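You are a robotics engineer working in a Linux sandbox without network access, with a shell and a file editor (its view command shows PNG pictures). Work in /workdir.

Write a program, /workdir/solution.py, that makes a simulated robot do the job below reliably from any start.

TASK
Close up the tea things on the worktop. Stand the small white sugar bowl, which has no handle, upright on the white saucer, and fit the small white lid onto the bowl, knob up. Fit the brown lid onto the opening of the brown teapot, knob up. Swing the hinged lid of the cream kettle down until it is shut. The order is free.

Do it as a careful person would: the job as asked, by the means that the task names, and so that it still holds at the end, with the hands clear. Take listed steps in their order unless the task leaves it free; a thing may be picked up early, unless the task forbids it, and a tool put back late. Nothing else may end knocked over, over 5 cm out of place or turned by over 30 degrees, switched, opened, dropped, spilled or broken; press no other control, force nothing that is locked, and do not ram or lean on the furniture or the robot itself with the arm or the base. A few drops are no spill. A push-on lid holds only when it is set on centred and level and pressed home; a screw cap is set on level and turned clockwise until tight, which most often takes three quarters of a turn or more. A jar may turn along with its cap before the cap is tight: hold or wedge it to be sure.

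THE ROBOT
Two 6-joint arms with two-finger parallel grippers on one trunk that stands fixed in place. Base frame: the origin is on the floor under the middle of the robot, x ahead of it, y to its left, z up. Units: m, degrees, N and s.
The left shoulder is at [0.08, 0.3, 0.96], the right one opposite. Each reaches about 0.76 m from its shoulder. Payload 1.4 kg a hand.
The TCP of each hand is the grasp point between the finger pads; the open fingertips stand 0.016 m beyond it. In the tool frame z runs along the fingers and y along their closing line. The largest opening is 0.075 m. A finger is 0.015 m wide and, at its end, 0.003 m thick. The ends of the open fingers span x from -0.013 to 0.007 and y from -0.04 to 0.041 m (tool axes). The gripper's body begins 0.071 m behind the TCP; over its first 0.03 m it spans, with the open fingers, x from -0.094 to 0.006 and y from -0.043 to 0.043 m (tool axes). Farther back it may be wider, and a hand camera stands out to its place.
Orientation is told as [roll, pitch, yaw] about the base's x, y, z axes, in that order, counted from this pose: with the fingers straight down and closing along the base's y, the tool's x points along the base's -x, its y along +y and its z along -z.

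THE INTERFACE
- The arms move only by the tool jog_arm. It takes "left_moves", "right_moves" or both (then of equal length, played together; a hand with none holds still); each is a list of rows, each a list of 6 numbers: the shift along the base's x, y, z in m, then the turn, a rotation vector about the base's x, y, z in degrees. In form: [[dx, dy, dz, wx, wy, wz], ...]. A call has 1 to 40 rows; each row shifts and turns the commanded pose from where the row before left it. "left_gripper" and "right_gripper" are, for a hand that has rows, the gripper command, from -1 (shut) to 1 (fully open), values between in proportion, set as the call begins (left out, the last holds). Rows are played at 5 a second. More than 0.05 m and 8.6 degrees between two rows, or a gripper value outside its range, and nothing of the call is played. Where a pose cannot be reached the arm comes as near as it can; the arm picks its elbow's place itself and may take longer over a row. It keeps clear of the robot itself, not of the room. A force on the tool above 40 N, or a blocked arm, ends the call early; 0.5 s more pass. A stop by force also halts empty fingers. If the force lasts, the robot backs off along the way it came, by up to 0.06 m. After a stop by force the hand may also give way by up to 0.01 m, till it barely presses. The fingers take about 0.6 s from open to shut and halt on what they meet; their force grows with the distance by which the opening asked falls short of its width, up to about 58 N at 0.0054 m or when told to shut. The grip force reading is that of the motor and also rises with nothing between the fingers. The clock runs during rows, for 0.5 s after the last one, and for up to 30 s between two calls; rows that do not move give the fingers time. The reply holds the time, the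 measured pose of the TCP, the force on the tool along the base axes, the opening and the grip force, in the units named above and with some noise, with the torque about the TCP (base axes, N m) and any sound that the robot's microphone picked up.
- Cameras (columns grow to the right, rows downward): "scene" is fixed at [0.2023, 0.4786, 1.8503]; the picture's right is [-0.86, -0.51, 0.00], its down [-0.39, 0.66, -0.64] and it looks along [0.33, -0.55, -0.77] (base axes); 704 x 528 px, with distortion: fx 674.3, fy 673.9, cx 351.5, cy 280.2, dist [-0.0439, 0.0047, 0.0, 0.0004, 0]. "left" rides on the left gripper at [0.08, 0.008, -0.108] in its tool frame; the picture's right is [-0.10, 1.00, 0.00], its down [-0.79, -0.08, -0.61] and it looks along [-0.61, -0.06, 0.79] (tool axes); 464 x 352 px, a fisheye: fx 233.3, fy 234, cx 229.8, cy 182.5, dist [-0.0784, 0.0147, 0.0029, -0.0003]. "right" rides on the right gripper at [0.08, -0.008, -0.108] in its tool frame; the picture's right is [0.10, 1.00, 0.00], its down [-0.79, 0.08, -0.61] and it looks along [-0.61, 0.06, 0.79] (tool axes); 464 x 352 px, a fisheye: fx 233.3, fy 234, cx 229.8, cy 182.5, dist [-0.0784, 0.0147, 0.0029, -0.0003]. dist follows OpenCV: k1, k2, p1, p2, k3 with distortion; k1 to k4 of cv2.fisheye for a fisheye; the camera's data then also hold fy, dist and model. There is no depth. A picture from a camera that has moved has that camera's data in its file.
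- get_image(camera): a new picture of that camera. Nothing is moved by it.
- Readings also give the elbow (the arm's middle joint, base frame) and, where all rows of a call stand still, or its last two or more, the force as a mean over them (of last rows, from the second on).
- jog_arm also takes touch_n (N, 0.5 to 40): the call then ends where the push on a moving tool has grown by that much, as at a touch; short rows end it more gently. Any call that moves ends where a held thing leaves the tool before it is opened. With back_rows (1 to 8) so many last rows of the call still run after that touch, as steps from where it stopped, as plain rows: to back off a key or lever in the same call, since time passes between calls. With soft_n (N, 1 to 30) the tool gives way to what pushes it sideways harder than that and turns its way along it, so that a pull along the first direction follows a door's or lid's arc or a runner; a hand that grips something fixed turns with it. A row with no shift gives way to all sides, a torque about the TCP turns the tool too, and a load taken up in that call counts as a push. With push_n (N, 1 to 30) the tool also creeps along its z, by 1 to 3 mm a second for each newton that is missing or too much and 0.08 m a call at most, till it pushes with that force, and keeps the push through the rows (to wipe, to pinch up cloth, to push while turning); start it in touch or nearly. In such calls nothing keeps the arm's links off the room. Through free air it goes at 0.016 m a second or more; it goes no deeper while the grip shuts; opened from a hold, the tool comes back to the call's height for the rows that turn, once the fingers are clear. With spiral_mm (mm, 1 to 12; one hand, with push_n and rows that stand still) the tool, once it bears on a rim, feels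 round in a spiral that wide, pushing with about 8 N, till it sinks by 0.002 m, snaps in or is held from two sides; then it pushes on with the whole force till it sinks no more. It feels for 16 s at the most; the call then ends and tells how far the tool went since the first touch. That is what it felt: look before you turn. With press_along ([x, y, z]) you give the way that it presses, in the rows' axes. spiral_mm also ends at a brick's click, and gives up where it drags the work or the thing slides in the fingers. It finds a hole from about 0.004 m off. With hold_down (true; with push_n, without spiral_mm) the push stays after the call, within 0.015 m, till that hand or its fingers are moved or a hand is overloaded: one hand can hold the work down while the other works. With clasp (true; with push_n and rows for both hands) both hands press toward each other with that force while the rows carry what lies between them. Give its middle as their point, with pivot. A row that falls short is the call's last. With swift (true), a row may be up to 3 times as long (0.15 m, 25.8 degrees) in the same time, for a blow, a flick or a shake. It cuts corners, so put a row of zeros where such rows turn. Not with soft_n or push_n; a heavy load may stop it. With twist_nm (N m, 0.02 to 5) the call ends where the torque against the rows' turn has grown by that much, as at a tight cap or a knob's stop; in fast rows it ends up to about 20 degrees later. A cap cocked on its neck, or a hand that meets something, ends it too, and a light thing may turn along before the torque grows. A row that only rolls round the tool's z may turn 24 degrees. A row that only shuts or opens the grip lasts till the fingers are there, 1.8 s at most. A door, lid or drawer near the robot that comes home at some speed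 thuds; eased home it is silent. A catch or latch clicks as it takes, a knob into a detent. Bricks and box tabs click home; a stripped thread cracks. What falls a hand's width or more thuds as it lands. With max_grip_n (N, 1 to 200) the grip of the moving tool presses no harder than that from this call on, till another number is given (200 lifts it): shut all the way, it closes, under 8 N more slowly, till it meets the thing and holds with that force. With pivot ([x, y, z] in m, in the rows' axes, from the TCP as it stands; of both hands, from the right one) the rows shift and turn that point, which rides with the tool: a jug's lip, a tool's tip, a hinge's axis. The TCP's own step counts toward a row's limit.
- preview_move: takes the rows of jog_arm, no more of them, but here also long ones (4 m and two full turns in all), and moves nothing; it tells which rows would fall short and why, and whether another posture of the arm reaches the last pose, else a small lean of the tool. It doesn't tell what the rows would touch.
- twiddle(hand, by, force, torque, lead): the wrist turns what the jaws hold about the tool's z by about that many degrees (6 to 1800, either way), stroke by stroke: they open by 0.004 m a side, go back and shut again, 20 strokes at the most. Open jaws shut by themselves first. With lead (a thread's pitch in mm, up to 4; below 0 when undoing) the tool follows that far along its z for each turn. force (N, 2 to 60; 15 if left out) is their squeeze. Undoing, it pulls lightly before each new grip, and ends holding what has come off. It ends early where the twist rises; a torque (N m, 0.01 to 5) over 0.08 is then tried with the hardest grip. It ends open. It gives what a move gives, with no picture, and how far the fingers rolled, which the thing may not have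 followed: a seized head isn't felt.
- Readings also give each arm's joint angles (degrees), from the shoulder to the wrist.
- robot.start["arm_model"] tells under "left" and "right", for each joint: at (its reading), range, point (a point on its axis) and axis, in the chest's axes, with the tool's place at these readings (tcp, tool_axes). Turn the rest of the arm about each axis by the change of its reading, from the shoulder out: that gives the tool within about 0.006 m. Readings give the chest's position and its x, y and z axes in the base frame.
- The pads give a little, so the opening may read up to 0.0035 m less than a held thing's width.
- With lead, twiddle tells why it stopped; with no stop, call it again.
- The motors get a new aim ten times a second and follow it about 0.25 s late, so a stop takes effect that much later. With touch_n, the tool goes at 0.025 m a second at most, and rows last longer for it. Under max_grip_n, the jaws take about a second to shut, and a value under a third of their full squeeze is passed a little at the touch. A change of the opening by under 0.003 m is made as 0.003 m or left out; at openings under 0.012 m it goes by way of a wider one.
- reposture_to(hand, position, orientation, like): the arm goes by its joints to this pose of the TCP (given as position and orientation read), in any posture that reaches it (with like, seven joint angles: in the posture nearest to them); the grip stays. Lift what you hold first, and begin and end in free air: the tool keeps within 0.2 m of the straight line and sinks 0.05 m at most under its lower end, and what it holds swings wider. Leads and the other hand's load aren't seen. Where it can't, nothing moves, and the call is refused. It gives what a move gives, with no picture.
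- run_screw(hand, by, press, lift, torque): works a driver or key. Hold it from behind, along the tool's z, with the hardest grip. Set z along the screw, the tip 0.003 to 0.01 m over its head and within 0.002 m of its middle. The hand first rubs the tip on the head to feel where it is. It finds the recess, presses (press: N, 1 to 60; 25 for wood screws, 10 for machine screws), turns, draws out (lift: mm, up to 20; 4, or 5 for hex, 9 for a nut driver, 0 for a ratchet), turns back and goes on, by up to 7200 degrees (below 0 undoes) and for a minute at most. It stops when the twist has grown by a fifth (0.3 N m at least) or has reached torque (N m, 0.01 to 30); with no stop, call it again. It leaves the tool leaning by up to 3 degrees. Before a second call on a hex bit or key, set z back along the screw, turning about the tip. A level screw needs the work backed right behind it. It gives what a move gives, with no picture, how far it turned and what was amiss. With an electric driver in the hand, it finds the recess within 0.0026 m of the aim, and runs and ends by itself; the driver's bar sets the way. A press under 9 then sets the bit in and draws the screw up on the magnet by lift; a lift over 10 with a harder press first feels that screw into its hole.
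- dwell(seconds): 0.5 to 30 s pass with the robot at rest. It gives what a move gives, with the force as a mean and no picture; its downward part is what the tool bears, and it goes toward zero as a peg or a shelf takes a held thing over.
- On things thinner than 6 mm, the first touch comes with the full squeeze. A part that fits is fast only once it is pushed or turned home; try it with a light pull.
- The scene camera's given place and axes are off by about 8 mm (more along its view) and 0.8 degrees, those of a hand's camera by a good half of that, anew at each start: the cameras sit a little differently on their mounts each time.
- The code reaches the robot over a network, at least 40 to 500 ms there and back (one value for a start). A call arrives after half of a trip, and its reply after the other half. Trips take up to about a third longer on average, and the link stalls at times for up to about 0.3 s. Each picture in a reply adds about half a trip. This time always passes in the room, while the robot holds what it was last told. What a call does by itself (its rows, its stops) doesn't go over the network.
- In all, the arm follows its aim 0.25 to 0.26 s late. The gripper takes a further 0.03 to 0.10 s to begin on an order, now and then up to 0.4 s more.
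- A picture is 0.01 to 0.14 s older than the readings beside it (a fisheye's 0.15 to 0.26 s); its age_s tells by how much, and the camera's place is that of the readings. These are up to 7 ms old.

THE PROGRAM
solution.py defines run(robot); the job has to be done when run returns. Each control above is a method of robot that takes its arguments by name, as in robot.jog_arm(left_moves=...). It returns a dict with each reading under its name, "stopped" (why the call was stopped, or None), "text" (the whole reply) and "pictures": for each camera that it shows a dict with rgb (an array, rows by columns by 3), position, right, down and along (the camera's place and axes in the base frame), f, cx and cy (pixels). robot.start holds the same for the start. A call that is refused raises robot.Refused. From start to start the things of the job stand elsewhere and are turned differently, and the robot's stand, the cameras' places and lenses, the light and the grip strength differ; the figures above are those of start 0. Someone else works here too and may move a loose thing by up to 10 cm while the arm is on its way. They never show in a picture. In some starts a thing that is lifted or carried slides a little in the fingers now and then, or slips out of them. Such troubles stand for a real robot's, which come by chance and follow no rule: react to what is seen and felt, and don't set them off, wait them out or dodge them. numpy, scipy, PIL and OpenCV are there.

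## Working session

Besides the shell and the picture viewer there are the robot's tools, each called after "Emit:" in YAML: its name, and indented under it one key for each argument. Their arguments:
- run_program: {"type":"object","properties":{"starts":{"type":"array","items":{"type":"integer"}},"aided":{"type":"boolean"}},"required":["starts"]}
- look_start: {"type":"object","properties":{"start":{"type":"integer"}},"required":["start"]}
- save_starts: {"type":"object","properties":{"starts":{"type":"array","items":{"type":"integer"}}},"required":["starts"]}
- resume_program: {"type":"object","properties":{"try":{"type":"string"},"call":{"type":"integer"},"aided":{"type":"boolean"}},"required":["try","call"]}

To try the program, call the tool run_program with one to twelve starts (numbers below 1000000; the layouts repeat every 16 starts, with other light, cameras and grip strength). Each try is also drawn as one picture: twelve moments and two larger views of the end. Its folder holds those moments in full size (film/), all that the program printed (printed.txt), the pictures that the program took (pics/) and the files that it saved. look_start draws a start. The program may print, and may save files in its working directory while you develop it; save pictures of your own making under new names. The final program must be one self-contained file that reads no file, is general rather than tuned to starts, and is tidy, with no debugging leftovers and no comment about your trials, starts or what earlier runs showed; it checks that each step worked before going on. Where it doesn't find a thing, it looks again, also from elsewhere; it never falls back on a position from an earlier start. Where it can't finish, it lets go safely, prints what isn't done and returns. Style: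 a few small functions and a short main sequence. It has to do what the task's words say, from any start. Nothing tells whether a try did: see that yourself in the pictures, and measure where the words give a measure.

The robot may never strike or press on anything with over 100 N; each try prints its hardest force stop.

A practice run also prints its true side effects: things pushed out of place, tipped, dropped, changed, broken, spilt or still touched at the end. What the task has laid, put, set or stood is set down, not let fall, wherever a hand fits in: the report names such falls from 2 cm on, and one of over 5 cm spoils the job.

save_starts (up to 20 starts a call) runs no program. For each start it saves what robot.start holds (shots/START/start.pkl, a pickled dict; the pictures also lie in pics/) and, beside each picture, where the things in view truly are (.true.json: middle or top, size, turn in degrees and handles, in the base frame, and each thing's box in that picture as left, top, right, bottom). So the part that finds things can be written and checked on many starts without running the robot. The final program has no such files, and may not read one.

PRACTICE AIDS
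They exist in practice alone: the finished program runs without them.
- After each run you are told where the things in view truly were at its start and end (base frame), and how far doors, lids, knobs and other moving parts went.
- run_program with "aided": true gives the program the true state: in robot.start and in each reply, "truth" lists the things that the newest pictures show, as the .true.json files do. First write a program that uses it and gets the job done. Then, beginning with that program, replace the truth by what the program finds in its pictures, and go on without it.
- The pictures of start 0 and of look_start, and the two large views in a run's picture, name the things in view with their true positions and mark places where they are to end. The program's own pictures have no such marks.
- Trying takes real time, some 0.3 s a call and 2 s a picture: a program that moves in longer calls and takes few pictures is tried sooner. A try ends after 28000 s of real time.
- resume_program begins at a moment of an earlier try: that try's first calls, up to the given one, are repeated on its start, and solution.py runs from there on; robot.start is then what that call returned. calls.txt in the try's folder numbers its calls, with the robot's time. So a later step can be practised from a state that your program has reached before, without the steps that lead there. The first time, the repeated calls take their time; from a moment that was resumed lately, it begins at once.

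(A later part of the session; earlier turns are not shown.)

View /workdir/v/a.png

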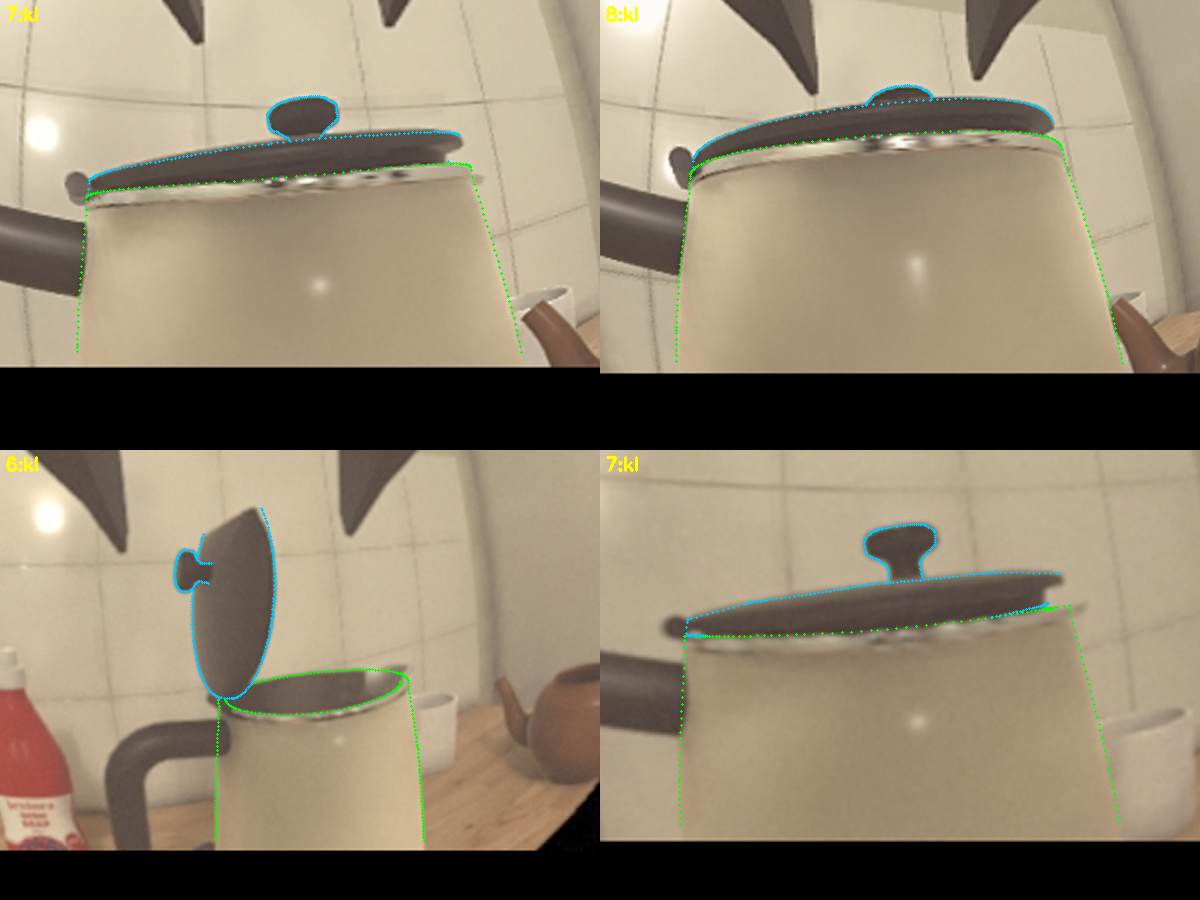

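```bash
cd /workdir && ls && wc -l p*.py dev.py && cat build.sh
```

```text
P.pkl
__pycache__
build.sh
cal_f.py
cams.pkl
cams2.pkl
cams4.pkl
dev.py
fit1.py
fit2.py
fit3.py
fit4.py
fit5.py
fit6.py
kin.py
off.py
p1_shapes.py
p2_see.py
p3_hand.py
p4_job.py
pics
replay.pkl
replay.py
runs
scenes.pkl
shots
show.py
show2.py
sm.sh
sol_dev_backup.py
solution.py
start0
t1.py
t10.py
t11.py
t12.py
t13.py
t14.py
t15.py
t16.py
t17.py
t18.py
t19.py
t2.py
t20.py
t21.py
t22.py
t23.py
t24.py
t25.py
t26.py
t27.py
t28.py
t29.py
t3.py
t30.py
t31.py
t32.py
t33.py
t34.py
t35.py
t36.py
t37.py
t4.py
t5.py
t6.py
t7.py
t8.py
t9.py
tr.sh
v
vis.py
  287 p1_shapes.py
  433 p2_see.py
  112 p3_hand.py
  367 p4_job.py
   71 dev.py
 1270 total
#!/bin/bash
cd /workdir
if [ "$1" = dev ]; then cat p1_shapes.py p2_see.py p3_hand.py p4_job.py dev.py > solution.py
else cat p1_shapes.py p2_see.py p3_hand.py p4_job.py | grep -v '# DEV$' > solution.py; fi
python -m py_compile solution.py
```

```bash
cd /workdir && cat p1_shapes.py
```

```text
"""Close up the tea things: bowl on the saucer, both loose lids on, kettle shut.

All the things are turned bodies, so they are found by fitting their outlines to the edges in
the pictures. One Kalman filter holds their places together with the errors of the cameras and
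of the arms' joints, so every picture also tells where the fingers truly are.
Units are metres and radians; poses are 4 x 4 matrices.
"""
import itertools

import cv2
import numpy as np
from scipy.spatial.transform import Rotation
from scipy.special import expit

DEG = np.pi / 180
UP = np.array([0.0, 0.0, 1.0])
SIDES = ("left", "right")
BOWL, SAUCER, WHITE_LID = "sugar bowl", "saucer", "white lid"
TEAPOT, BROWN_LID, KETTLE, KETTLE_LID = "teapot", "brown lid", "kettle", "kettle lid"
FINGERS = "fingers"
CLEAREST_FIRST = (SAUCER, BOWL, WHITE_LID, TEAPOT, BROWN_LID, KETTLE, KETTLE_LID)


def millimetres(*numbers, per_point=2):
    return np.reshape(numbers, (-1, per_point)) / 1000


# (radius, height) from the middle of the foot, up the outside and back to the axis.
PROFILE = {
    KETTLE: millimetres(0, 0, 77, 0, 77, 16, 77.9, 16, 77.7, 30, 74.8, 60, 70.1, 100, 65.1, 148,
                        59.2, 191, 59.1, 195.5, 54.6, 195.7, 70, 40, 0, 40),
    TEAPOT: millimetres(0, 0, 44.9, 0, 47, 4.6, 52, 11.7, 61.3, 28.9, 66.4, 39, 70.2, 58.3, 66.6, 79.7,
                        63.3, 90.3, 58.6, 101.1, 50.6, 107.3, 43.1, 111.6, 41.5, 115.7, 38.7, 116,
                        38.9, 107.4, 60, 60, 0, 10),
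    SAUCER: millimetres(0, 0, 36.2, 0, 43.6, 6, 67.2, 13.6, 67, 14.2, 38.1, 4.8, 0, 4.8),
    BOWL: millimetres(0, 0, 27.9, 0, 30.3, 4.5, 38.5, 17, 43.2, 25.5, 44.7, 34.6, 42.7, 44.9,
                      38.6, 57.2, 39.2, 63.7, 38.5, 65.6, 35.6, 65.7, 36, 58.1, 41, 34, 25, 6, 0, 6),
    WHITE_LID: millimetres(0, 0, 31.5, 0, 32.3, 6.7, 38.6, 8.2, 39, 8.9, 38.8, 10.1, 24.7, 15.6,
                           14.9, 17.7, 5.9, 19.4, 5.1, 23.6, 6.2, 25.9, 9.4, 30, 9.2, 33.9, 7.4, 35.7,
                           0, 36.1),
    BROWN_LID: millimetres(0, 0, 36.2, 0, 35.6, 6.6, 42.4, 7.5, 42.6, 8, 42.5, 8.9, 34.8, 13.1,
                           26.3, 17.4, 15.8, 20.2, 6, 22.8, 4.8, 27.6, 6.4, 29.7, 9.4, 33.6, 8.8, 37.1,
                           6.9, 39, 0, 39.4),
    KETTLE_LID: millimetres(0, -6.9, 52.7, -6.9, 52.8, -3.5, 58.7, -3.5, 57.9, 1.5, 40, 5.7, 0, 9),
}
KNOB_PROFILE = millimetres(0, 7, 5.6, 7, 5.1, 14.3, 7.1, 16.5, 11.2, 19.4, 11.5, 23.7, 9, 26, 0, 27.1)
RADIUS = {name: profile[:, 0].max() for name, profile in PROFILE.items()}
HEIGHT = {name: profile[:, 1].max() for name, profile in PROFILE.items()}
COLOUR = {KETTLE: "cream", TEAPOT: "brown", SAUCER: "white", BOWL: "white", WHITE_LID: "white",
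          BROWN_LID: "brown", KETTLE_LID: "dark", FINGERS: "dark"}
# How well an outline of each colour must match before it counts as found.
CONVINCING = {"white": 0.45, "brown": 0.3, "cream": 0.23, "dark": 0.28}
WORKTOP_HEIGHT = 0.91
WORKTOP_TILES = [(x, y, WORKTOP_HEIGHT)
                 for x in np.arange(0.38, 0.82, 0.13) for y in np.arange(-0.5, 0.35, 0.13)]
HINGE_RADIUS, HINGE_HEIGHT, KETTLE_LID_FRONT = 0.0626, 0.199, -0.042
# What each loose thing goes on, and how high its foot then is over that thing's foot.
SEAT = {BROWN_LID: (TEAPOT, 0.1083), BOWL: (SAUCER, 0.005), WHITE_LID: (BOWL, 0.0583)}
# How far off the middle of its seat it may seem when it sits well.
PLAY = {BROWN_LID: 0.007, BOWL: 0.01, WHITE_LID: 0.007}
# Where it is pinched, as (radius, height), and the point between the pads that goes there.
PINCH = {BROWN_LID: (0, 0.0356), BOWL: (0.0373, 0.055), WHITE_LID: (0, 0.0316)}
WEIGHT = {BROWN_LID: 1.0, BOWL: 1.5, WHITE_LID: 0.7}
KNOB_FOOT, KNOB_HEIGHT = np.array([-0.012, 0, 0]), 0.0226
PAD = np.array([0, 0, 0.009])
FULL_OPENING = 0.075
SAG = 2 * DEG
HOVER = 0.035
# With the fingers pitched further forward, the hand's camera would touch the worktop.
FLATTEST = 58 * DEG
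# Places of the hands, as (x, y, z, pitch in degrees): out of the way, and to look from.
REST = {"left": (0.24, 0.50, 1.08, 32), "right": (0.30, -0.31, 1.10, 32)}
OVERVIEWS = {"left": [(0.33, 0.20, 1.10, 32), (0.40, 0.16, 1.17, 58), (0.36, 0.30, 1.16, 38)],
             "right": [(0.33, -0.24, 1.10, 32), (0.40, -0.18, 1.17, 58), (0.30, -0.12, 1.16, 38)]}

# Edge of the shut +y finger as its own camera sees it, in the tool frame: from the root along
# the pad to the tip and back along the outside.
FINGER = millimetres(-46, 2, -32, -17.3, 0, 0.6, -4.2, 0.1, 15.7, 6.1, 0.2, 15.7, 7.1, 2.5, 15.1,
                     7, 7.2, -11, 7, 16, -38, 7, 27, -64, per_point=3)


def turn(vector):
    return cv2.Rodrigues(np.asarray(vector, float))[0]


def turn_between(start, end):
    """Rotation vector, in the base frame, that takes one pose's axes to the other's."""
    return Rotation.from_matrix(end[:3, :3] @ start[:3, :3].T).as_rotvec()


def frame(place=(0, 0, 0), axes=np.eye(3)):
    pose = np.eye(4)
    pose[:3, :3], pose[:3, 3] = axes, place
    return pose


def inverse(pose):
    return frame(-pose[:3, :3].T @ pose[:3, 3], pose[:3, :3].T)


def apply(pose, points):
    return points @ pose[:3, :3].T + pose[:3, 3]


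def unit(vectors):
    return vectors / (np.linalg.norm(vectors, axis=-1, keepdims=True) + 1e-12)


def raised(pose, height):
    return frame(height * UP) @ pose


def miss(place, goal):
    """Level distance and height of one place from another."""
    gap = place - goal
    return np.hypot(*gap[:2]), gap[2]


def best_of(rated, count):
    """The best few of (rating, item) pairs, without their ratings."""
    return [item for _, item in sorted(rated, key=lambda pair: -pair[0])[:count]]


def hand_axes(pitch, yaw, roll=0.0):
    """Tool axes with the fingers pitched forward from straight down, heading along yaw."""
    return turn([0, 0, yaw]) @ turn([0, -pitch, 0]) @ turn([roll, 0, 0]) @ np.diag([-1.0, 1, -1])


def read_pose(reading, side):
    roll, pitch, yaw = np.radians(reading[side + "_orientation"])
    return frame(reading[side + "_position"], hand_axes(-pitch, yaw, roll))


def picture_pose(picture):
    axes = np.transpose([picture["right"], picture["down"], picture["along"]])
    return frame(picture["position"], Rotation.from_matrix(axes).as_matrix())


def hidden_by(profile, points, eye):
    """Which points a turned body hides from the eye (all in the body's frame)."""
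    low, rise = profile[:-1], np.diff(profile, axis=0)
    height = np.where(np.abs(rise[:, 1]) < 1e-6, 1e-6, rise[:, 1])
    sight = eye - points
    radius = low[:, 0] + rise[:, 0] / height * (points[:, 2:] - low[:, 1])
    flare = rise[:, 0] / height * sight[:, 2:]
    a = (sight[:, :2] ** 2).sum(1)[:, None] - flare ** 2
    b = (points[:, :2] * sight[:, :2]).sum(1)[:, None] - radius * flare
    c = (points[:, :2] ** 2).sum(1)[:, None] - radius ** 2
    square = b * b - a * c
    along = (-b + np.multiply.outer([1, -1], np.sqrt(np.abs(square)))) / a
    share = (points[:, 2:] + along * sight[:, 2:] - low[:, 1]) / height
    return ((square > 0) & (along > 1e-3) & (along < 1) & (share >= 0) & (share <= 1)).any((0, 2))


def outline(profile, eye, step):
    """Points, a step apart, on the visible outline of a turned body, and its normals there."""
    run = np.diff(profile, axis=0)
    normal = unit(run[:, ::-1] * [1, -1])
    reach, bearing = np.hypot(*eye[:2]), np.arctan2(eye[1], eye[0])
    rows = []
    for i, (radius, height) in enumerate(profile[:-1]):
        level = normal[i] @ (radius, height - eye[2])
        if abs(level) < abs(normal[i, 0]) * reach:
            count = max(1, round(np.linalg.norm(run[i]) / step))
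            swing = np.arccos(level / (normal[i, 0] * reach))
            rows += [[*(profile[i] + run[i] * (k + 0.5) / count), *normal[i], bearing + sign * swing]
                     for k in range(count) for sign in (1, -1)]
        if i and normal[i - 1] @ run[i] < 0:
            angle = np.arange(0, 2 * np.pi, step / radius)
            sight = np.c_[reach * np.cos(angle) - radius, np.full_like(angle, eye[2] - height)]
            below, above = sight @ normal[i - 1], sight @ normal[i]
            blend = unit(np.outer(abs(above), normal[i - 1]) + np.outer(abs(below), normal[i]))
            rows += [[radius, height, *blend[k], bearing + angle[k]]
                     for k in np.flatnonzero(below * above < 0)]
    radius, height, out, up, angle = np.reshape(rows, (-1, 5)).T
    points = np.c_[radius * np.cos(angle), radius * np.sin(angle), height]
    normals = np.c_[out * np.cos(angle), out * np.sin(angle), up]
    seen = ~hidden_by(profile, points + 2e-4 * normals, eye)
    return points[seen], normals[seen]


def kettle_lid_outline(eye, step):
    """The outline of a dome whose front is cut off, and of the knob on it."""
    dome, dome_normals = outline(PROFILE[KETTLE_LID], eye, step)
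    knob, knob_normals = outline(KNOB_PROFILE, eye - KNOB_FOOT, step / 2)
    keep = np.r_[(dome[:, 0] > KETTLE_LID_FRONT) & ~hidden_by(KNOB_PROFILE, dome - KNOB_FOOT, eye - KNOB_FOOT),
                 ~hidden_by(PROFILE[KETTLE_LID], knob + KNOB_FOOT, eye)]
    return np.r_[dome, knob + KNOB_FOOT][keep], np.r_[dome_normals, knob_normals][keep]


def finger_edges(opening):
    """The two fingers' edges at this opening, in the tool frame."""
    return [(FINGER + [0, opening / 2, 0]) * [1, sign, 1] for sign in (1, -1)]


def finger_outline(opening, eye):
    """Points on the outline of the fingers' front parts, and the normals there."""
    points, normals = [], []
    for sign, edge in zip((1, -1), finger_edges(opening)):
        for start, end in zip(edge[:-2], edge[1:-1]):
            count = int(np.clip(np.linalg.norm(end - start) / 0.002, 2, 10))
            points += [start + (end - start) * (k + 0.5) / count for k in range(count)]
            normals += [sign * unit(np.cross(eye - start, end - start))] * count
    return np.array(points), np.array(normals)


class Arm:
    """Kinematics of one arm, and the pose of its camera on the tool."""

    JOINTS = [0, 1, 3, 4, 5, 6]

    def __init__(self, start, side):
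        model, chest = start["arm_model"][side], np.array(start["chest position"])
        self.side = side
        self.rest = np.radians(model["at"])[self.JOINTS]
        self.low, self.high = np.radians(model["range"])[self.JOINTS].T
        self.points = np.array(model["point"])[self.JOINTS] + chest
        self.axes = unit(np.array(model["axis"])[self.JOINTS])
        self.tool = frame(model["tcp"] + chest,
                          Rotation.from_matrix(np.transpose(model["tool_axes"])).as_matrix())
        self.mount = inverse(read_pose(start, side)) @ picture_pose(start["pictures"][side])

    def read_joints(self, reading):
        return np.radians(reading[self.side + "_joint angles"])[self.JOINTS]

    def links(self, joints):
        poses = [np.eye(4)]
        for point, axis, angle in zip(self.points, self.axes, joints - self.rest):
            axes = turn(axis * angle)
            poses.append(poses[-1] @ frame(point - axes @ point, axes))
        return poses[1:]

    def pose(self, joints):
        return self.links(joints)[-1] @ self.tool

    def slopes(self, joints):
        """How the tool's place and its turn change with each joint, one row for each."""
        links = self.links(joints)
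        place = (links[-1] @ self.tool)[:3, 3]
        axes = [link[:3, :3] @ axis for link, axis in zip(links, self.axes)]
        levers = [place - apply(link, point) for link, point in zip(links, self.points)]
        return np.c_[np.cross(axes, levers), axes]

    def step_toward(self, joints, start, goal, damping=0.005):
        """Change of the joints that takes the tool about from one pose to the other."""
        weight = np.repeat([1, 0.2], 3)
        slope = self.slopes(joints) * weight
        error = np.r_[(goal - start)[:3, 3], turn_between(start, goal)] * weight
        return np.linalg.solve(slope @ slope.T + damping ** 2 * np.eye(6), slope @ error)

    def solve(self, goal):
        """Joints for a pose, elbow up and ranges not considered; None if it is too far."""
        joints = np.radians([0, 25, 90, 40, 90, 0])
        for _ in range(40):
            step = self.step_toward(joints, self.pose(joints), goal)
            joints = joints + step * min(1, 0.3 / (np.abs(step).max() + 1e-12))
            if np.abs(step).max() < 1e-5:
                return joints
        return None

    def stretch(self, goal):
        """Joints for a pose, with the fingers pitched further forward if it is too far otherwise."""
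        for extra in np.radians(range(20)):
            joints = self.solve(goal @ frame(axes=turn([0, -extra, 0])))
            if joints is not None and joints[2] > 23 * DEG:
                return joints
        return None

    def heading(self, place):
        return np.arctan2(*(place - self.points[0])[1::-1])

    def reaches(self, goal, elbow):
        joints = self.solve(goal)
        return (joints is not None and joints[2] > elbow
                and np.all((joints > self.low + 5 * DEG) & (joints < self.high - 5 * DEG)))

    def pointing_at(self, place, pitch):
        """Pose with the fingers in the arm's own upright plane."""
        return frame(place, hand_axes(pitch, self.heading(place)))

    def least_pitch(self, *places):
        """How far forward the fingers must point to get to all these places, with the elbow
        well bent if that can be."""
        for elbow, pitch in itertools.product(np.radians([32, 24]), np.radians(range(30, 105, 2))):
            if all(self.reaches(self.pointing_at(place, pitch), elbow) for place in places):
                return pitch
        return np.pi
```

```bash
cd /workdir && cat p2_see.py
```

```text
class View:
    """One picture: its lens, its colours and the readings that go with it."""

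    def __init__(self, camera, picture, joints=None, opening=None):
        self.camera, self.picture, self.joints, self.opening = camera, picture, joints, opening
        self.pose = picture_pose(picture)
        self.rgb = cv2.GaussianBlur(picture["rgb"].astype(np.float32), (0, 0), 0.6)
        log = np.log(cv2.GaussianBlur(self.rgb, (0, 0), 0.8) + 4)
        self.tone = np.dstack([log.mean(2), log[..., 0] - log[..., 1], log[..., 1] - log[..., 2]])
        rows, columns = np.indices(log.shape[:2])
        height, width = rows.shape
        self.clear = np.zeros(rows.shape, np.float32)
        self.clear[4:-4, 4:-4] = 1
        if camera in SIDES:
            self.clear *= np.hypot(columns - width / 2, rows - height / 2) < width / 2
            self.clear *= rows < 0.74 * height
        self.unmasked = self.clear.copy()
        self.likeness = {}

    def pixels(self, points):
        """Where points given in the camera's frame show in the picture."""
        lens, k = self.picture, self.picture["dist"]
        off_axis = np.hypot(points[..., 0], points[..., 1]) + 1e-9
        angle = np.arctan2(off_axis, points[..., 2])
        if lens["model"] == "fisheye":
            radius, terms = np.minimum(angle, 1.5), [k[3], k[2], k[1], k[0], 1]
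        else:
            radius, terms = np.tan(np.minimum(angle, 1.0)), [k[4], k[1], k[0], 1]
        scale = radius * np.polyval(terms, radius ** 2) / off_axis
        return points[..., :2] * scale[..., None] * [lens["f"], lens["fy"]] + [lens["cx"], lens["cy"]]

    def pixels_and_normals(self, points, normals):
        """Pixels of outline points given in the camera's frame, and the outward directions."""
        pixels = self.pixels(points)
        along = unit(self.pixels(points + 1e-3 * np.cross(normals, points)) - pixels)
        return pixels, along[..., ::-1] * [-1, 1]

    @staticmethod
    def sample(image, pixels):
        grid = pixels.reshape(-1, pixels.shape[-2], 2).astype(np.float32)
        values = cv2.remap(image, grid[..., 0], grid[..., 1], cv2.INTER_LINEAR)
        return values.reshape(pixels.shape[:-1] + image.shape[2:])

    def mask_fingers(self, tool_in_camera):
        for edge in finger_edges(self.opening):
            corners = [self.pixels(apply(tool_in_camera, edge)).round().astype(np.int32)]
            cv2.fillPoly(self.clear, corners, 0)
            cv2.polylines(self.clear, corners, True, 0, 9)

    def rate_colours(self, wood):
        """How much each pixel looks like each material, judged against the worktop's wood."""
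        light, red, _ = np.moveaxis(self.tone - wood, 2, 0)
        self.likeness = {
            "white": expit((-red - 0.06) / 0.02) * expit((light + 0.45) / 0.12),
            "cream": expit((-red - 0.04) / 0.02),
            "brown": expit((red + 0.02) / 0.02) * expit((-light - 0.15) / 0.06),
            "dark": expit((-red - 0.02) / 0.02) * expit((-light - 0.3) / 0.08),
        }

    def visible(self, name, pixels):
        return self.sample(self.unmasked if name == FINGERS else self.clear, pixels)

    def rate_outline(self, name, pixels, normals, gap):
        """Share of an outline with the right colour just inside and another just outside."""
        inside, outside = pixels - gap * normals, pixels + gap * normals
        change = (self.sample(self.tone, inside) - self.sample(self.tone, outside)) * [1, 3, 2]
        contrast = np.minimum(np.linalg.norm(change, axis=-1) / 0.25, 1)
        alike = [self.sample(self.likeness[COLOUR[name]], where) for where in (inside, outside)]
        clear = self.visible(name, pixels)
        merit = clear * alike[0] * contrast * (1 - 0.4 * alike[1])
        return merit.sum(-1) / np.maximum(clear.sum(-1), 0.6 * clear.shape[-1])

    def find_edges(self, pixels, normals, reach):
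        """Offset of the likeliest edge along each normal, and a weight for its clearness."""
        steps = np.arange(-reach - 1, reach + 1.01, 0.5)
        line = pixels[:, None] + steps[:, None] * normals[:, None]
        across = normals[:, None, ::-1] * [1, -1]
        colour = sum(self.sample(self.rgb, line + k * across) for k in (-1, 0, 1)) / 3
        change = colour[:, 2:] - colour[:, :-2]
        grey = change.mean(2, keepdims=True)
        slope = np.sqrt(grey[..., 0] ** 2 + 4 * ((change - grey) ** 2).sum(2))
        slope /= colour.mean((1, 2))[:, None] + 8
        before, peak, after, steps = slope[:, :-2], slope[:, 1:-1], slope[:, 2:], steps[2:-2]
        merit = np.minimum(peak, 0.2) * (peak > before) * (peak >= after) * np.exp(-(steps / reach) ** 2)
        best = np.arange(len(pixels)), merit.argmax(1)
        bend = np.minimum(before[best] - 2 * peak[best] + after[best], -1e-9)
        offset = steps[best[1]] + 0.25 * np.clip((before[best] - after[best]) / bend, -1, 1)
        return offset, np.clip((peak[best] - 0.02) / 0.05, 0, 1) * (merit[best] > 0)


class World:
    """Kalman filter over the things' poses and the errors of the cameras and joints.

    A thing is (x, y, z, tilt, tilt) in the base frame, or relative to the hand that holds it.
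    The kettle's lid is (bearing of its hinge, angle by which it is open).
    """

    def __init__(self, arms):
        self.arms, self.slots, self.held, self.wood, self.last_joints = arms, {}, {}, {}, {}
        self.state, self.spread, self.known, self.aligned = np.zeros(0), np.zeros((0, 0)), set(), set()
        for name in PROFILE:
            self.assume(name, np.zeros(2 if name == KETTLE_LID else 5), 1.0)
        self.assume("scene", np.zeros(6), [0.006, 0.006, 0.011] + [0.45 * DEG] * 3)
        for side in SIDES:
            self.assume(side, np.zeros(6), [0.004, 0.004, 0.007] + [0.3 * DEG] * 3)
            self.assume(side + " joints", np.zeros(6), np.radians([0.6, 1.7, 1.6, 2.6, 1.6, 1.8]))

    def assume(self, key, mean, deviation):
        """Start this part of the estimate afresh."""
        if key not in self.slots:
            self.slots[key] = np.arange(len(mean)) + len(self.state)
            self.state = np.r_[self.state, mean]
            self.spread = np.pad(self.spread, (0, len(mean)))
        slot = self.slots[key]
        self.state[slot] = mean
        self.spread[slot, :] = self.spread[:, slot] = 0
        self.spread[slot, slot] = np.square(deviation)

    def assume_standing(self, name, place, leeway):
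        """Start afresh with a thing about upright here; on the worktop it is quite level."""
        settled = [3e-4, 2e-3, 2e-3] if place[2] == WORKTOP_HEIGHT else [0.003, 3 * DEG, 3 * DEG]
        self.held.pop(name, None)
        self.assume(name, [*place, 0, 0], [leeway, leeway, *settled])

    def assume_held(self, name, side, tool):
        """From now on a thing rides with this tool, and may slide or swing about its pads."""
        pads = frame(apply(tool, PAD), np.transpose([np.cross(tool[:3, 1], UP), tool[:3, 1], UP]))
        pads[:3, :3] = Rotation.from_matrix(pads[:3, :3]).as_matrix()
        self.held[name] = side, inverse(tool) @ pads, inverse(pads) @ self.pose(name)
        self.assume(name, np.zeros(5), [0.002, 0.002, 0.002, 3 * DEG, 3 * DEG])

    def loosen(self, key, deviation):
        self.spread[self.slots[key], self.slots[key]] += np.square(deviation)

    def value(self, key, state=None):
        return (self.state if state is None else state)[self.slots[key]]

    def things(self):
        return [name for name in CLEAREST_FIRST if name in self.known]

    def offsets(self, side, tool, state=None):
        """The errors of an arm's joints; its shoulder sags as the tool goes farther out."""
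        reach, _ = miss(tool[:3, 3], self.arms[side].points[0])
        return self.value(side + " joints", state) + [0, SAG * (reach - 0.4), 0, 0, 0, 0]

    def true_pose(self, side, joints, pose, state=None):
        """Where something on the tool truly is that is read to be at this pose."""
        tool = self.arms[side].pose(joints)
        return self.arms[side].pose(joints + self.offsets(side, tool, state)) @ inverse(tool) @ pose

    def pose(self, name, state=None):
        """A thing's pose in the base frame, or in the tool frame while it is held."""
        value = self.value(name, state)
        if name == KETTLE_LID:
            return self.kettle_lid_pose(*value, state)
        pose = frame(value[:3], turn([*value[3:], 0]))
        return self.held[name][1] @ pose @ self.held[name][2] if name in self.held else pose

    def kettle_lid_pose(self, bearing, angle, state=None):
        hinge = frame(axes=turn(bearing * UP)) @ frame([HINGE_RADIUS, 0, HINGE_HEIGHT], turn([0, angle, 0]))
        return self.pose(KETTLE, state) @ hinge @ frame([-HINGE_RADIUS, 0, 0])

    def place(self, name):
        return self.pose(name)[:3, 3]

    def seat(self, name):
        """Where a loose thing's foot belongs."""
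        base, height = SEAT[name]
        return apply(self.pose(base), height * UP)

    def in_camera(self, view, names, state):
        """Poses in the camera's frame of things, of the fingers or of the "base"."""
        error = self.value(view.camera, state)
        from_given = inverse(frame(error[:3], turn(error[3:])))
        from_tool, given = None, view.pose
        if view.camera in SIDES:
            from_tool = from_given @ inverse(self.arms[view.camera].mount)
            given = self.true_pose(view.camera, view.joints, given, state)
        from_base = from_given @ inverse(given)
        parents = {FINGERS: from_tool, "base": from_base}
        return [parents[name] if name in parents else
                (from_tool if name in self.held else from_base) @ self.pose(name, state)
                for name in names]

    def slopes(self, function, view, name, state):
        """Derivatives of something that depends on how a thing lies before a camera."""
        now = function(state)
        slope = np.zeros((len(now), len(state)))
        keys = {view.camera, view.camera + " joints", name, KETTLE if name == KETTLE_LID else name}
        for i in np.concatenate([self.slots[key] for key in keys if key in self.slots]):
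            slope[:, i] = (function(state + 1e-6 * (np.arange(len(state)) == i)) - now) / 1e-6
        return slope

    def outline(self, view, name, state, coarse=False):
        """Points and normals of a thing's outline in its own frame, and its pose to the camera."""
        pose, = self.in_camera(view, [name], state)
        eye = inverse(pose)[:3, 3]
        if name == FINGERS:
            return *finger_outline(view.opening, eye), pose
        step = RADIUS[name] / 9 if coarse else max(0.0015, 0.008 * np.linalg.norm(eye))
        if name == KETTLE_LID:
            return *kettle_lid_outline(eye, step), pose
        return *outline(PROFILE[name], eye, step), pose

    def marks(self, view, name, state):
        """Outline points of a thing (own frame) that the picture should show, their pixels and
        normals, and the share of the whole outline that they are."""
        points, normals, pose = self.outline(view, name, state)
        if len(points) == 0:
            return points, None, None, 0.0
        points_seen = apply(pose, points)
        pixels, normals = view.pixels_and_normals(points_seen, normals @ pose[:3, :3].T)
        seen = view.visible(name, pixels) > 0.99
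        others = [other for other in self.things() if other != name and self.in_sight(view, other)]
        for other, there in zip(others, self.in_camera(view, others, state)):
            back = inverse(there)
            seen &= ~hidden_by(PROFILE[other], apply(back, points_seen), back[:3, 3])
        return points[seen], pixels[seen], normals[seen], seen.mean()

    def in_sight(self, view, name):
        return name not in self.held or self.held[name][0] == view.camera

    def support(self, view, name, state):
        """Share of a thing's visible outline that lies on edges of the picture."""
        points, pixels, normals, share = self.marks(view, name, state)
        if len(points) < 12:
            return 0.0
        offset, weight = view.find_edges(pixels, normals, 2)
        return np.mean(np.sqrt(weight) * np.exp(-(offset / 1.2) ** 2)) * min(1, share / 0.4)

    def fit(self, view, name, state):
        """State and spread once a thing's outline is drawn onto the edges near it."""
        prior = np.linalg.inv(self.spread)
        for reach in (4, 3, 2, 2):
            points, pixels, normals, _ = self.marks(view, name, state)
            if len(points) < 12:
                return self.state, self.spread

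            def seen(trial):
                return apply(self.in_camera(view, [name], trial)[0], points)

            offset, weight = view.find_edges(pixels, normals, reach)
            slope = self.slopes(lambda trial: (view.pixels(seen(trial)) * normals).sum(1), view, name, state)
            # Neighbouring points err together, and the whole outline may look a little swollen.
            weight *= 100 / (20 + len(points))
            swell = np.hypot(0.3, 3e-4 * view.picture["f"] / np.linalg.norm(seen(state).mean(0)))
            step = np.zeros_like(state)
            for _ in range(5):
                robust = weight / (1 + ((offset - slope @ step) / (reach / 3)) ** 2)
                trust = np.diag(robust) - np.outer(robust, robust) / (robust.sum() + swell ** -2)
                spread = np.linalg.inv(prior + slope.T @ trust @ slope)
                step = spread @ (slope.T @ trust @ offset + prior @ (self.state - state))
            state = state + step
        return state, (spread + spread.T) / 2

    def spot(self, view, name):
        """Rating and state where a thing's outline best matches, within the uncertainty."""
        points, normals, pose = self.outline(view, name, self.state, coarse=True)
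        if len(points) < 8:
            return 0.0, self.state
        middle, points, normals = points.mean(0), apply(pose, points), normals @ pose[:3, :3].T
        slope = self.slopes(lambda state: apply(self.in_camera(view, [name], state)[0], middle),
                            view, name, self.state)
        spread = slope @ self.spread @ slope.T
        gap = max(2.5, 0.002 * view.picture["f"] / np.linalg.norm(points.mean(0)))
        pixels, normals = view.pixels_and_normals(points, normals)
        if view.visible(name, pixels).mean() < 0.2:
            return 0.0, self.state
        # Sideways steps come first, so that the last axis only changes the apparent size.
        sight = unit(points.mean(0))
        across = unit(np.cross(sight, [0, 1, 0]))
        basis = np.transpose([across, np.cross(sight, across), sight])
        axes = (basis @ np.linalg.cholesky(basis.T @ spread @ basis + 1e-9 * np.eye(3))).T
        counts = [int(3 * np.abs(view.pixels(points + axis) - pixels).max() / gap + 0.5) for axis in axes]
        grid = np.stack(np.meshgrid(*(np.linspace(-3, 3, 2 * n + 1) * (n > 0) for n in counts)), -1)
        grid = grid[np.linalg.norm(grid, axis=-1) < 3.5]
        merit = np.concatenate([view.rate_outline(name, view.pixels(points + part[:, None]), normals, gap)
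                                for part in np.array_split(grid @ axes, len(grid) // 5000 + 1)])
        best = np.argmax(merit - 0.004 * (grid ** 2).sum(1))
        return merit[best], self.state + self.spread @ slope.T @ np.linalg.solve(spread, grid[best] @ axes)

    def match(self, view, name, state):
        """Fit from a rough match: its quality (0 to 1), the new state and the new spread."""
        state, spread = self.fit(view, name, state)
        change = state - self.state
        surprise = change @ np.linalg.solve(self.spread, change)
        return self.support(view, name, state) * (surprise < 40), state, spread

    def track(self, view, name, closely=False):
        """Correct the estimate if the thing shows about where it is expected."""
        rating, state = self.spot(view, name)
        quality, state, spread = self.match(view, name, state) if rating > 0.2 else (0, None, None)
        self.note = (rating, quality, None)  # DEV
        if closely and rating > 0.05 and quality < 0.75:
            shifted = self.match_shifted(view, name)
            self.note = (rating, quality, shifted[0])  # DEV
            if shifted[0] > max(quality + 0.1, 0.6):
                quality, state, spread = shifted
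        if quality > 0.42:
            self.state, self.spread = state, spread
        return quality > 0.42

    def match_shifted(self, view, name):
        """The best match of a thing that has been nudged, or has slid or swung in the fingers."""
        before, rough, found = (self.state.copy(), self.spread.copy()), [], [(0, None, None)]
        key = KETTLE if name == KETTLE_LID else name
        value, swings, deviation = self.value(key), [(0, 0)], [0.006, 0.006, 0, 0, 0]
        if name in self.held:
            swings = itertools.product(np.radians([-7, 0, 7]), np.radians(range(-21, 22, 7)))
            deviation = [0.003, 0.002, 0.004, 4 * DEG, 4 * DEG]
        self.loosen(key, deviation)
        for swing in swings:
            self.state[self.slots[key]] = value + [0, 0, 0, *swing]
            rough.append(self.spot(view, name))
        for state in best_of([item for item in rough if item[0] > 0.3], 5):
            self.state[self.slots[key]] = self.value(key, state)
            found.append(self.match(view, name, state))
        self.state, self.spread = before
        return max(found, key=lambda match: match[0])

    def rate(self, view, name):
        """How well the colours along a thing's outline suit the estimate."""
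        points, normals, pose = self.outline(view, name, self.state, coarse=True)
        pixels, normals = view.pixels_and_normals(apply(pose, points), normals @ pose[:3, :3].T)
        return view.rate_outline(name, pixels, normals, 2.5) if len(points) else 0.0

    def standing_guesses(self, view, name, places):
        """The best few fits in one picture of a thing on the worktop or on its seat."""
        guesses, rough = [(place, 0.03) for place in places], []
        if name in SEAT and SEAT[name][0] in self.known:
            guesses.append((self.seat(name), 0.006))
        for guess in guesses:
            self.assume_standing(name, *guess)
            rating, state = self.spot(view, name)
            if rating > 0.35 and self.is_possible(name, state):
                rough.append((rating, (state, guess)))
        fits = []
        for state, guess in best_of(rough, 4):
            self.assume_standing(name, *guess)
            fits.append((view, *self.match(view, name, state)[1:]))
        return fits

    def kettle_lid_guesses(self, views):
        """For several angles of the kettle's lid, the bearings that suit the pictures best."""
        guesses = []
        for angle in np.radians([2, 25, 50, 70, 80, 90]):
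            rough = []
            for bearing in np.radians(range(0, 360, 10)):
                self.assume(KETTLE_LID, [bearing, angle], 5 * DEG)
                rough.append((sum(self.rate(view, KETTLE_LID) for view in views), self.state.copy()))
            guesses += [(None, state, self.spread.copy()) for state in best_of(rough, 2)]
        return guesses

    def search(self, views, name, witnesses=1, places=WORKTOP_TILES):
        """Find a thing anew. The guess that the pictures bear out best wins, if enough of them do."""
        self.known.discard(name)
        best = 0, self.state.copy(), self.spread.copy()
        self.tried = []  # DEV
        if name == KETTLE_LID:
            guesses = self.kettle_lid_guesses(views) if KETTLE in self.known else []
        else:
            guesses = [guess for view in views[-3:] for guess in self.standing_guesses(view, name, places)]
        for source, self.state, self.spread in guesses:
            for view in views:
                if view is not source:
                    self.track(view, name)
            scores = sorted((self.rate(view, name) * self.support(view, name, self.state) for view in views), reverse=True)
            self.tried.append((np.round(scores[:3], 2), self.value(name)[:3]))  # DEV
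            enough = CONVINCING[COLOUR[name]]
            if scores[0] > enough and scores[witnesses - 1] > enough / 2 and sum(scores[:3]) > best[0]:
                best = sum(scores[:3]), self.state, self.spread
                self.known.add(name)
        _, self.state, self.spread = best
        return name in self.known

    def observe(self, view, target=None):
        """Correct the estimate from a picture; returns the things that were seen.

        If the target is not among them, the arm may have sagged, so that is tried as well.
        """
        before = self.state.copy(), self.spread.copy()
        outcomes = [(self.track_all(view, target), self.state, self.spread)]
        if target in self.known - outcomes[0][0] and view.camera in SIDES:
            self.state, self.spread = before
            self.loosen(view.camera + " joints", 0.7 * DEG)
            outcomes.append((self.track_all(view, target), self.state, self.spread))
        seen, self.state, self.spread = max(outcomes, key=lambda outcome: len(outcome[0]))
        self.sagged = len(outcomes) > 1 and seen is outcomes[1][0]  # DEV
        return seen

    def track_all(self, view, target):
        seen = set()
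        self.notes = {}  # DEV
        for name in self.things():
            if self.in_sight(view, name):
                if name != KETTLE_LID:
                    self.loosen(name, [5e-4] * 3 + [DEG] * 2 if name in self.held else [2e-4] * 2 + [0] * 3)
                if self.track(view, name, closely=name == target or name in self.held or self.stands_low(name)):
                    seen.add(name)
                self.notes[name] = self.note  # DEV
        return seen

    def stands_low(self, name):
        return self.place(name)[2] < WORKTOP_HEIGHT + 0.01

    def is_possible(self, name, state):
        """Whether a thing would be within the robot's area and not inside another as high."""
        place = self.pose(name, state)[:3, 3]
        gaps = {other: miss(place, self.place(other)) for other in self.known - set(self.held)}
        return (min(miss(place, arm.points[0])[0] for arm in self.arms.values()) < (0.68 if name in SEAT else 0.85)
                and all(off > RADIUS[name] + RADIUS[other] - 0.02 or abs(high) > 0.002
                        for other, (off, high) in gaps.items()))

    def prepare(self, view):
        """Let the joints' errors drift with their travel, and rate the picture's colours."""
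        if view.camera in SIDES:
            travel = np.linalg.norm(view.joints - self.last_joints.get(view.camera, view.joints))
            self.loosen(view.camera + " joints", 0.004 * travel + 0.04 * DEG)
            self.last_joints[view.camera] = view.joints
        if view.camera not in self.wood:
            grid = np.stack(np.meshgrid(np.arange(0.36, 0.7, 0.01), np.arange(-0.4, 0.3, 0.01),
                                        WORKTOP_HEIGHT), -1).reshape(-1, 3)
            pixels = view.pixels(apply(self.in_camera(view, ["base"], self.state)[0], grid))
            tones = view.sample(view.tone, pixels[view.sample(view.clear, pixels) > 0.99])
            warmth = tones[:, 1] + tones[:, 2]
            self.wood[view.camera] = np.median(tones[warmth > np.percentile(warmth, 35)], 0)
        view.rate_colours(self.wood[view.camera])
        if view.camera in SIDES:
            if view.camera not in self.aligned and view.opening > 0.03 and self.track(view, FINGERS):
                self.aligned.add(view.camera)
            view.mask_fingers(self.in_camera(view, [FINGERS], self.state)[0])
```

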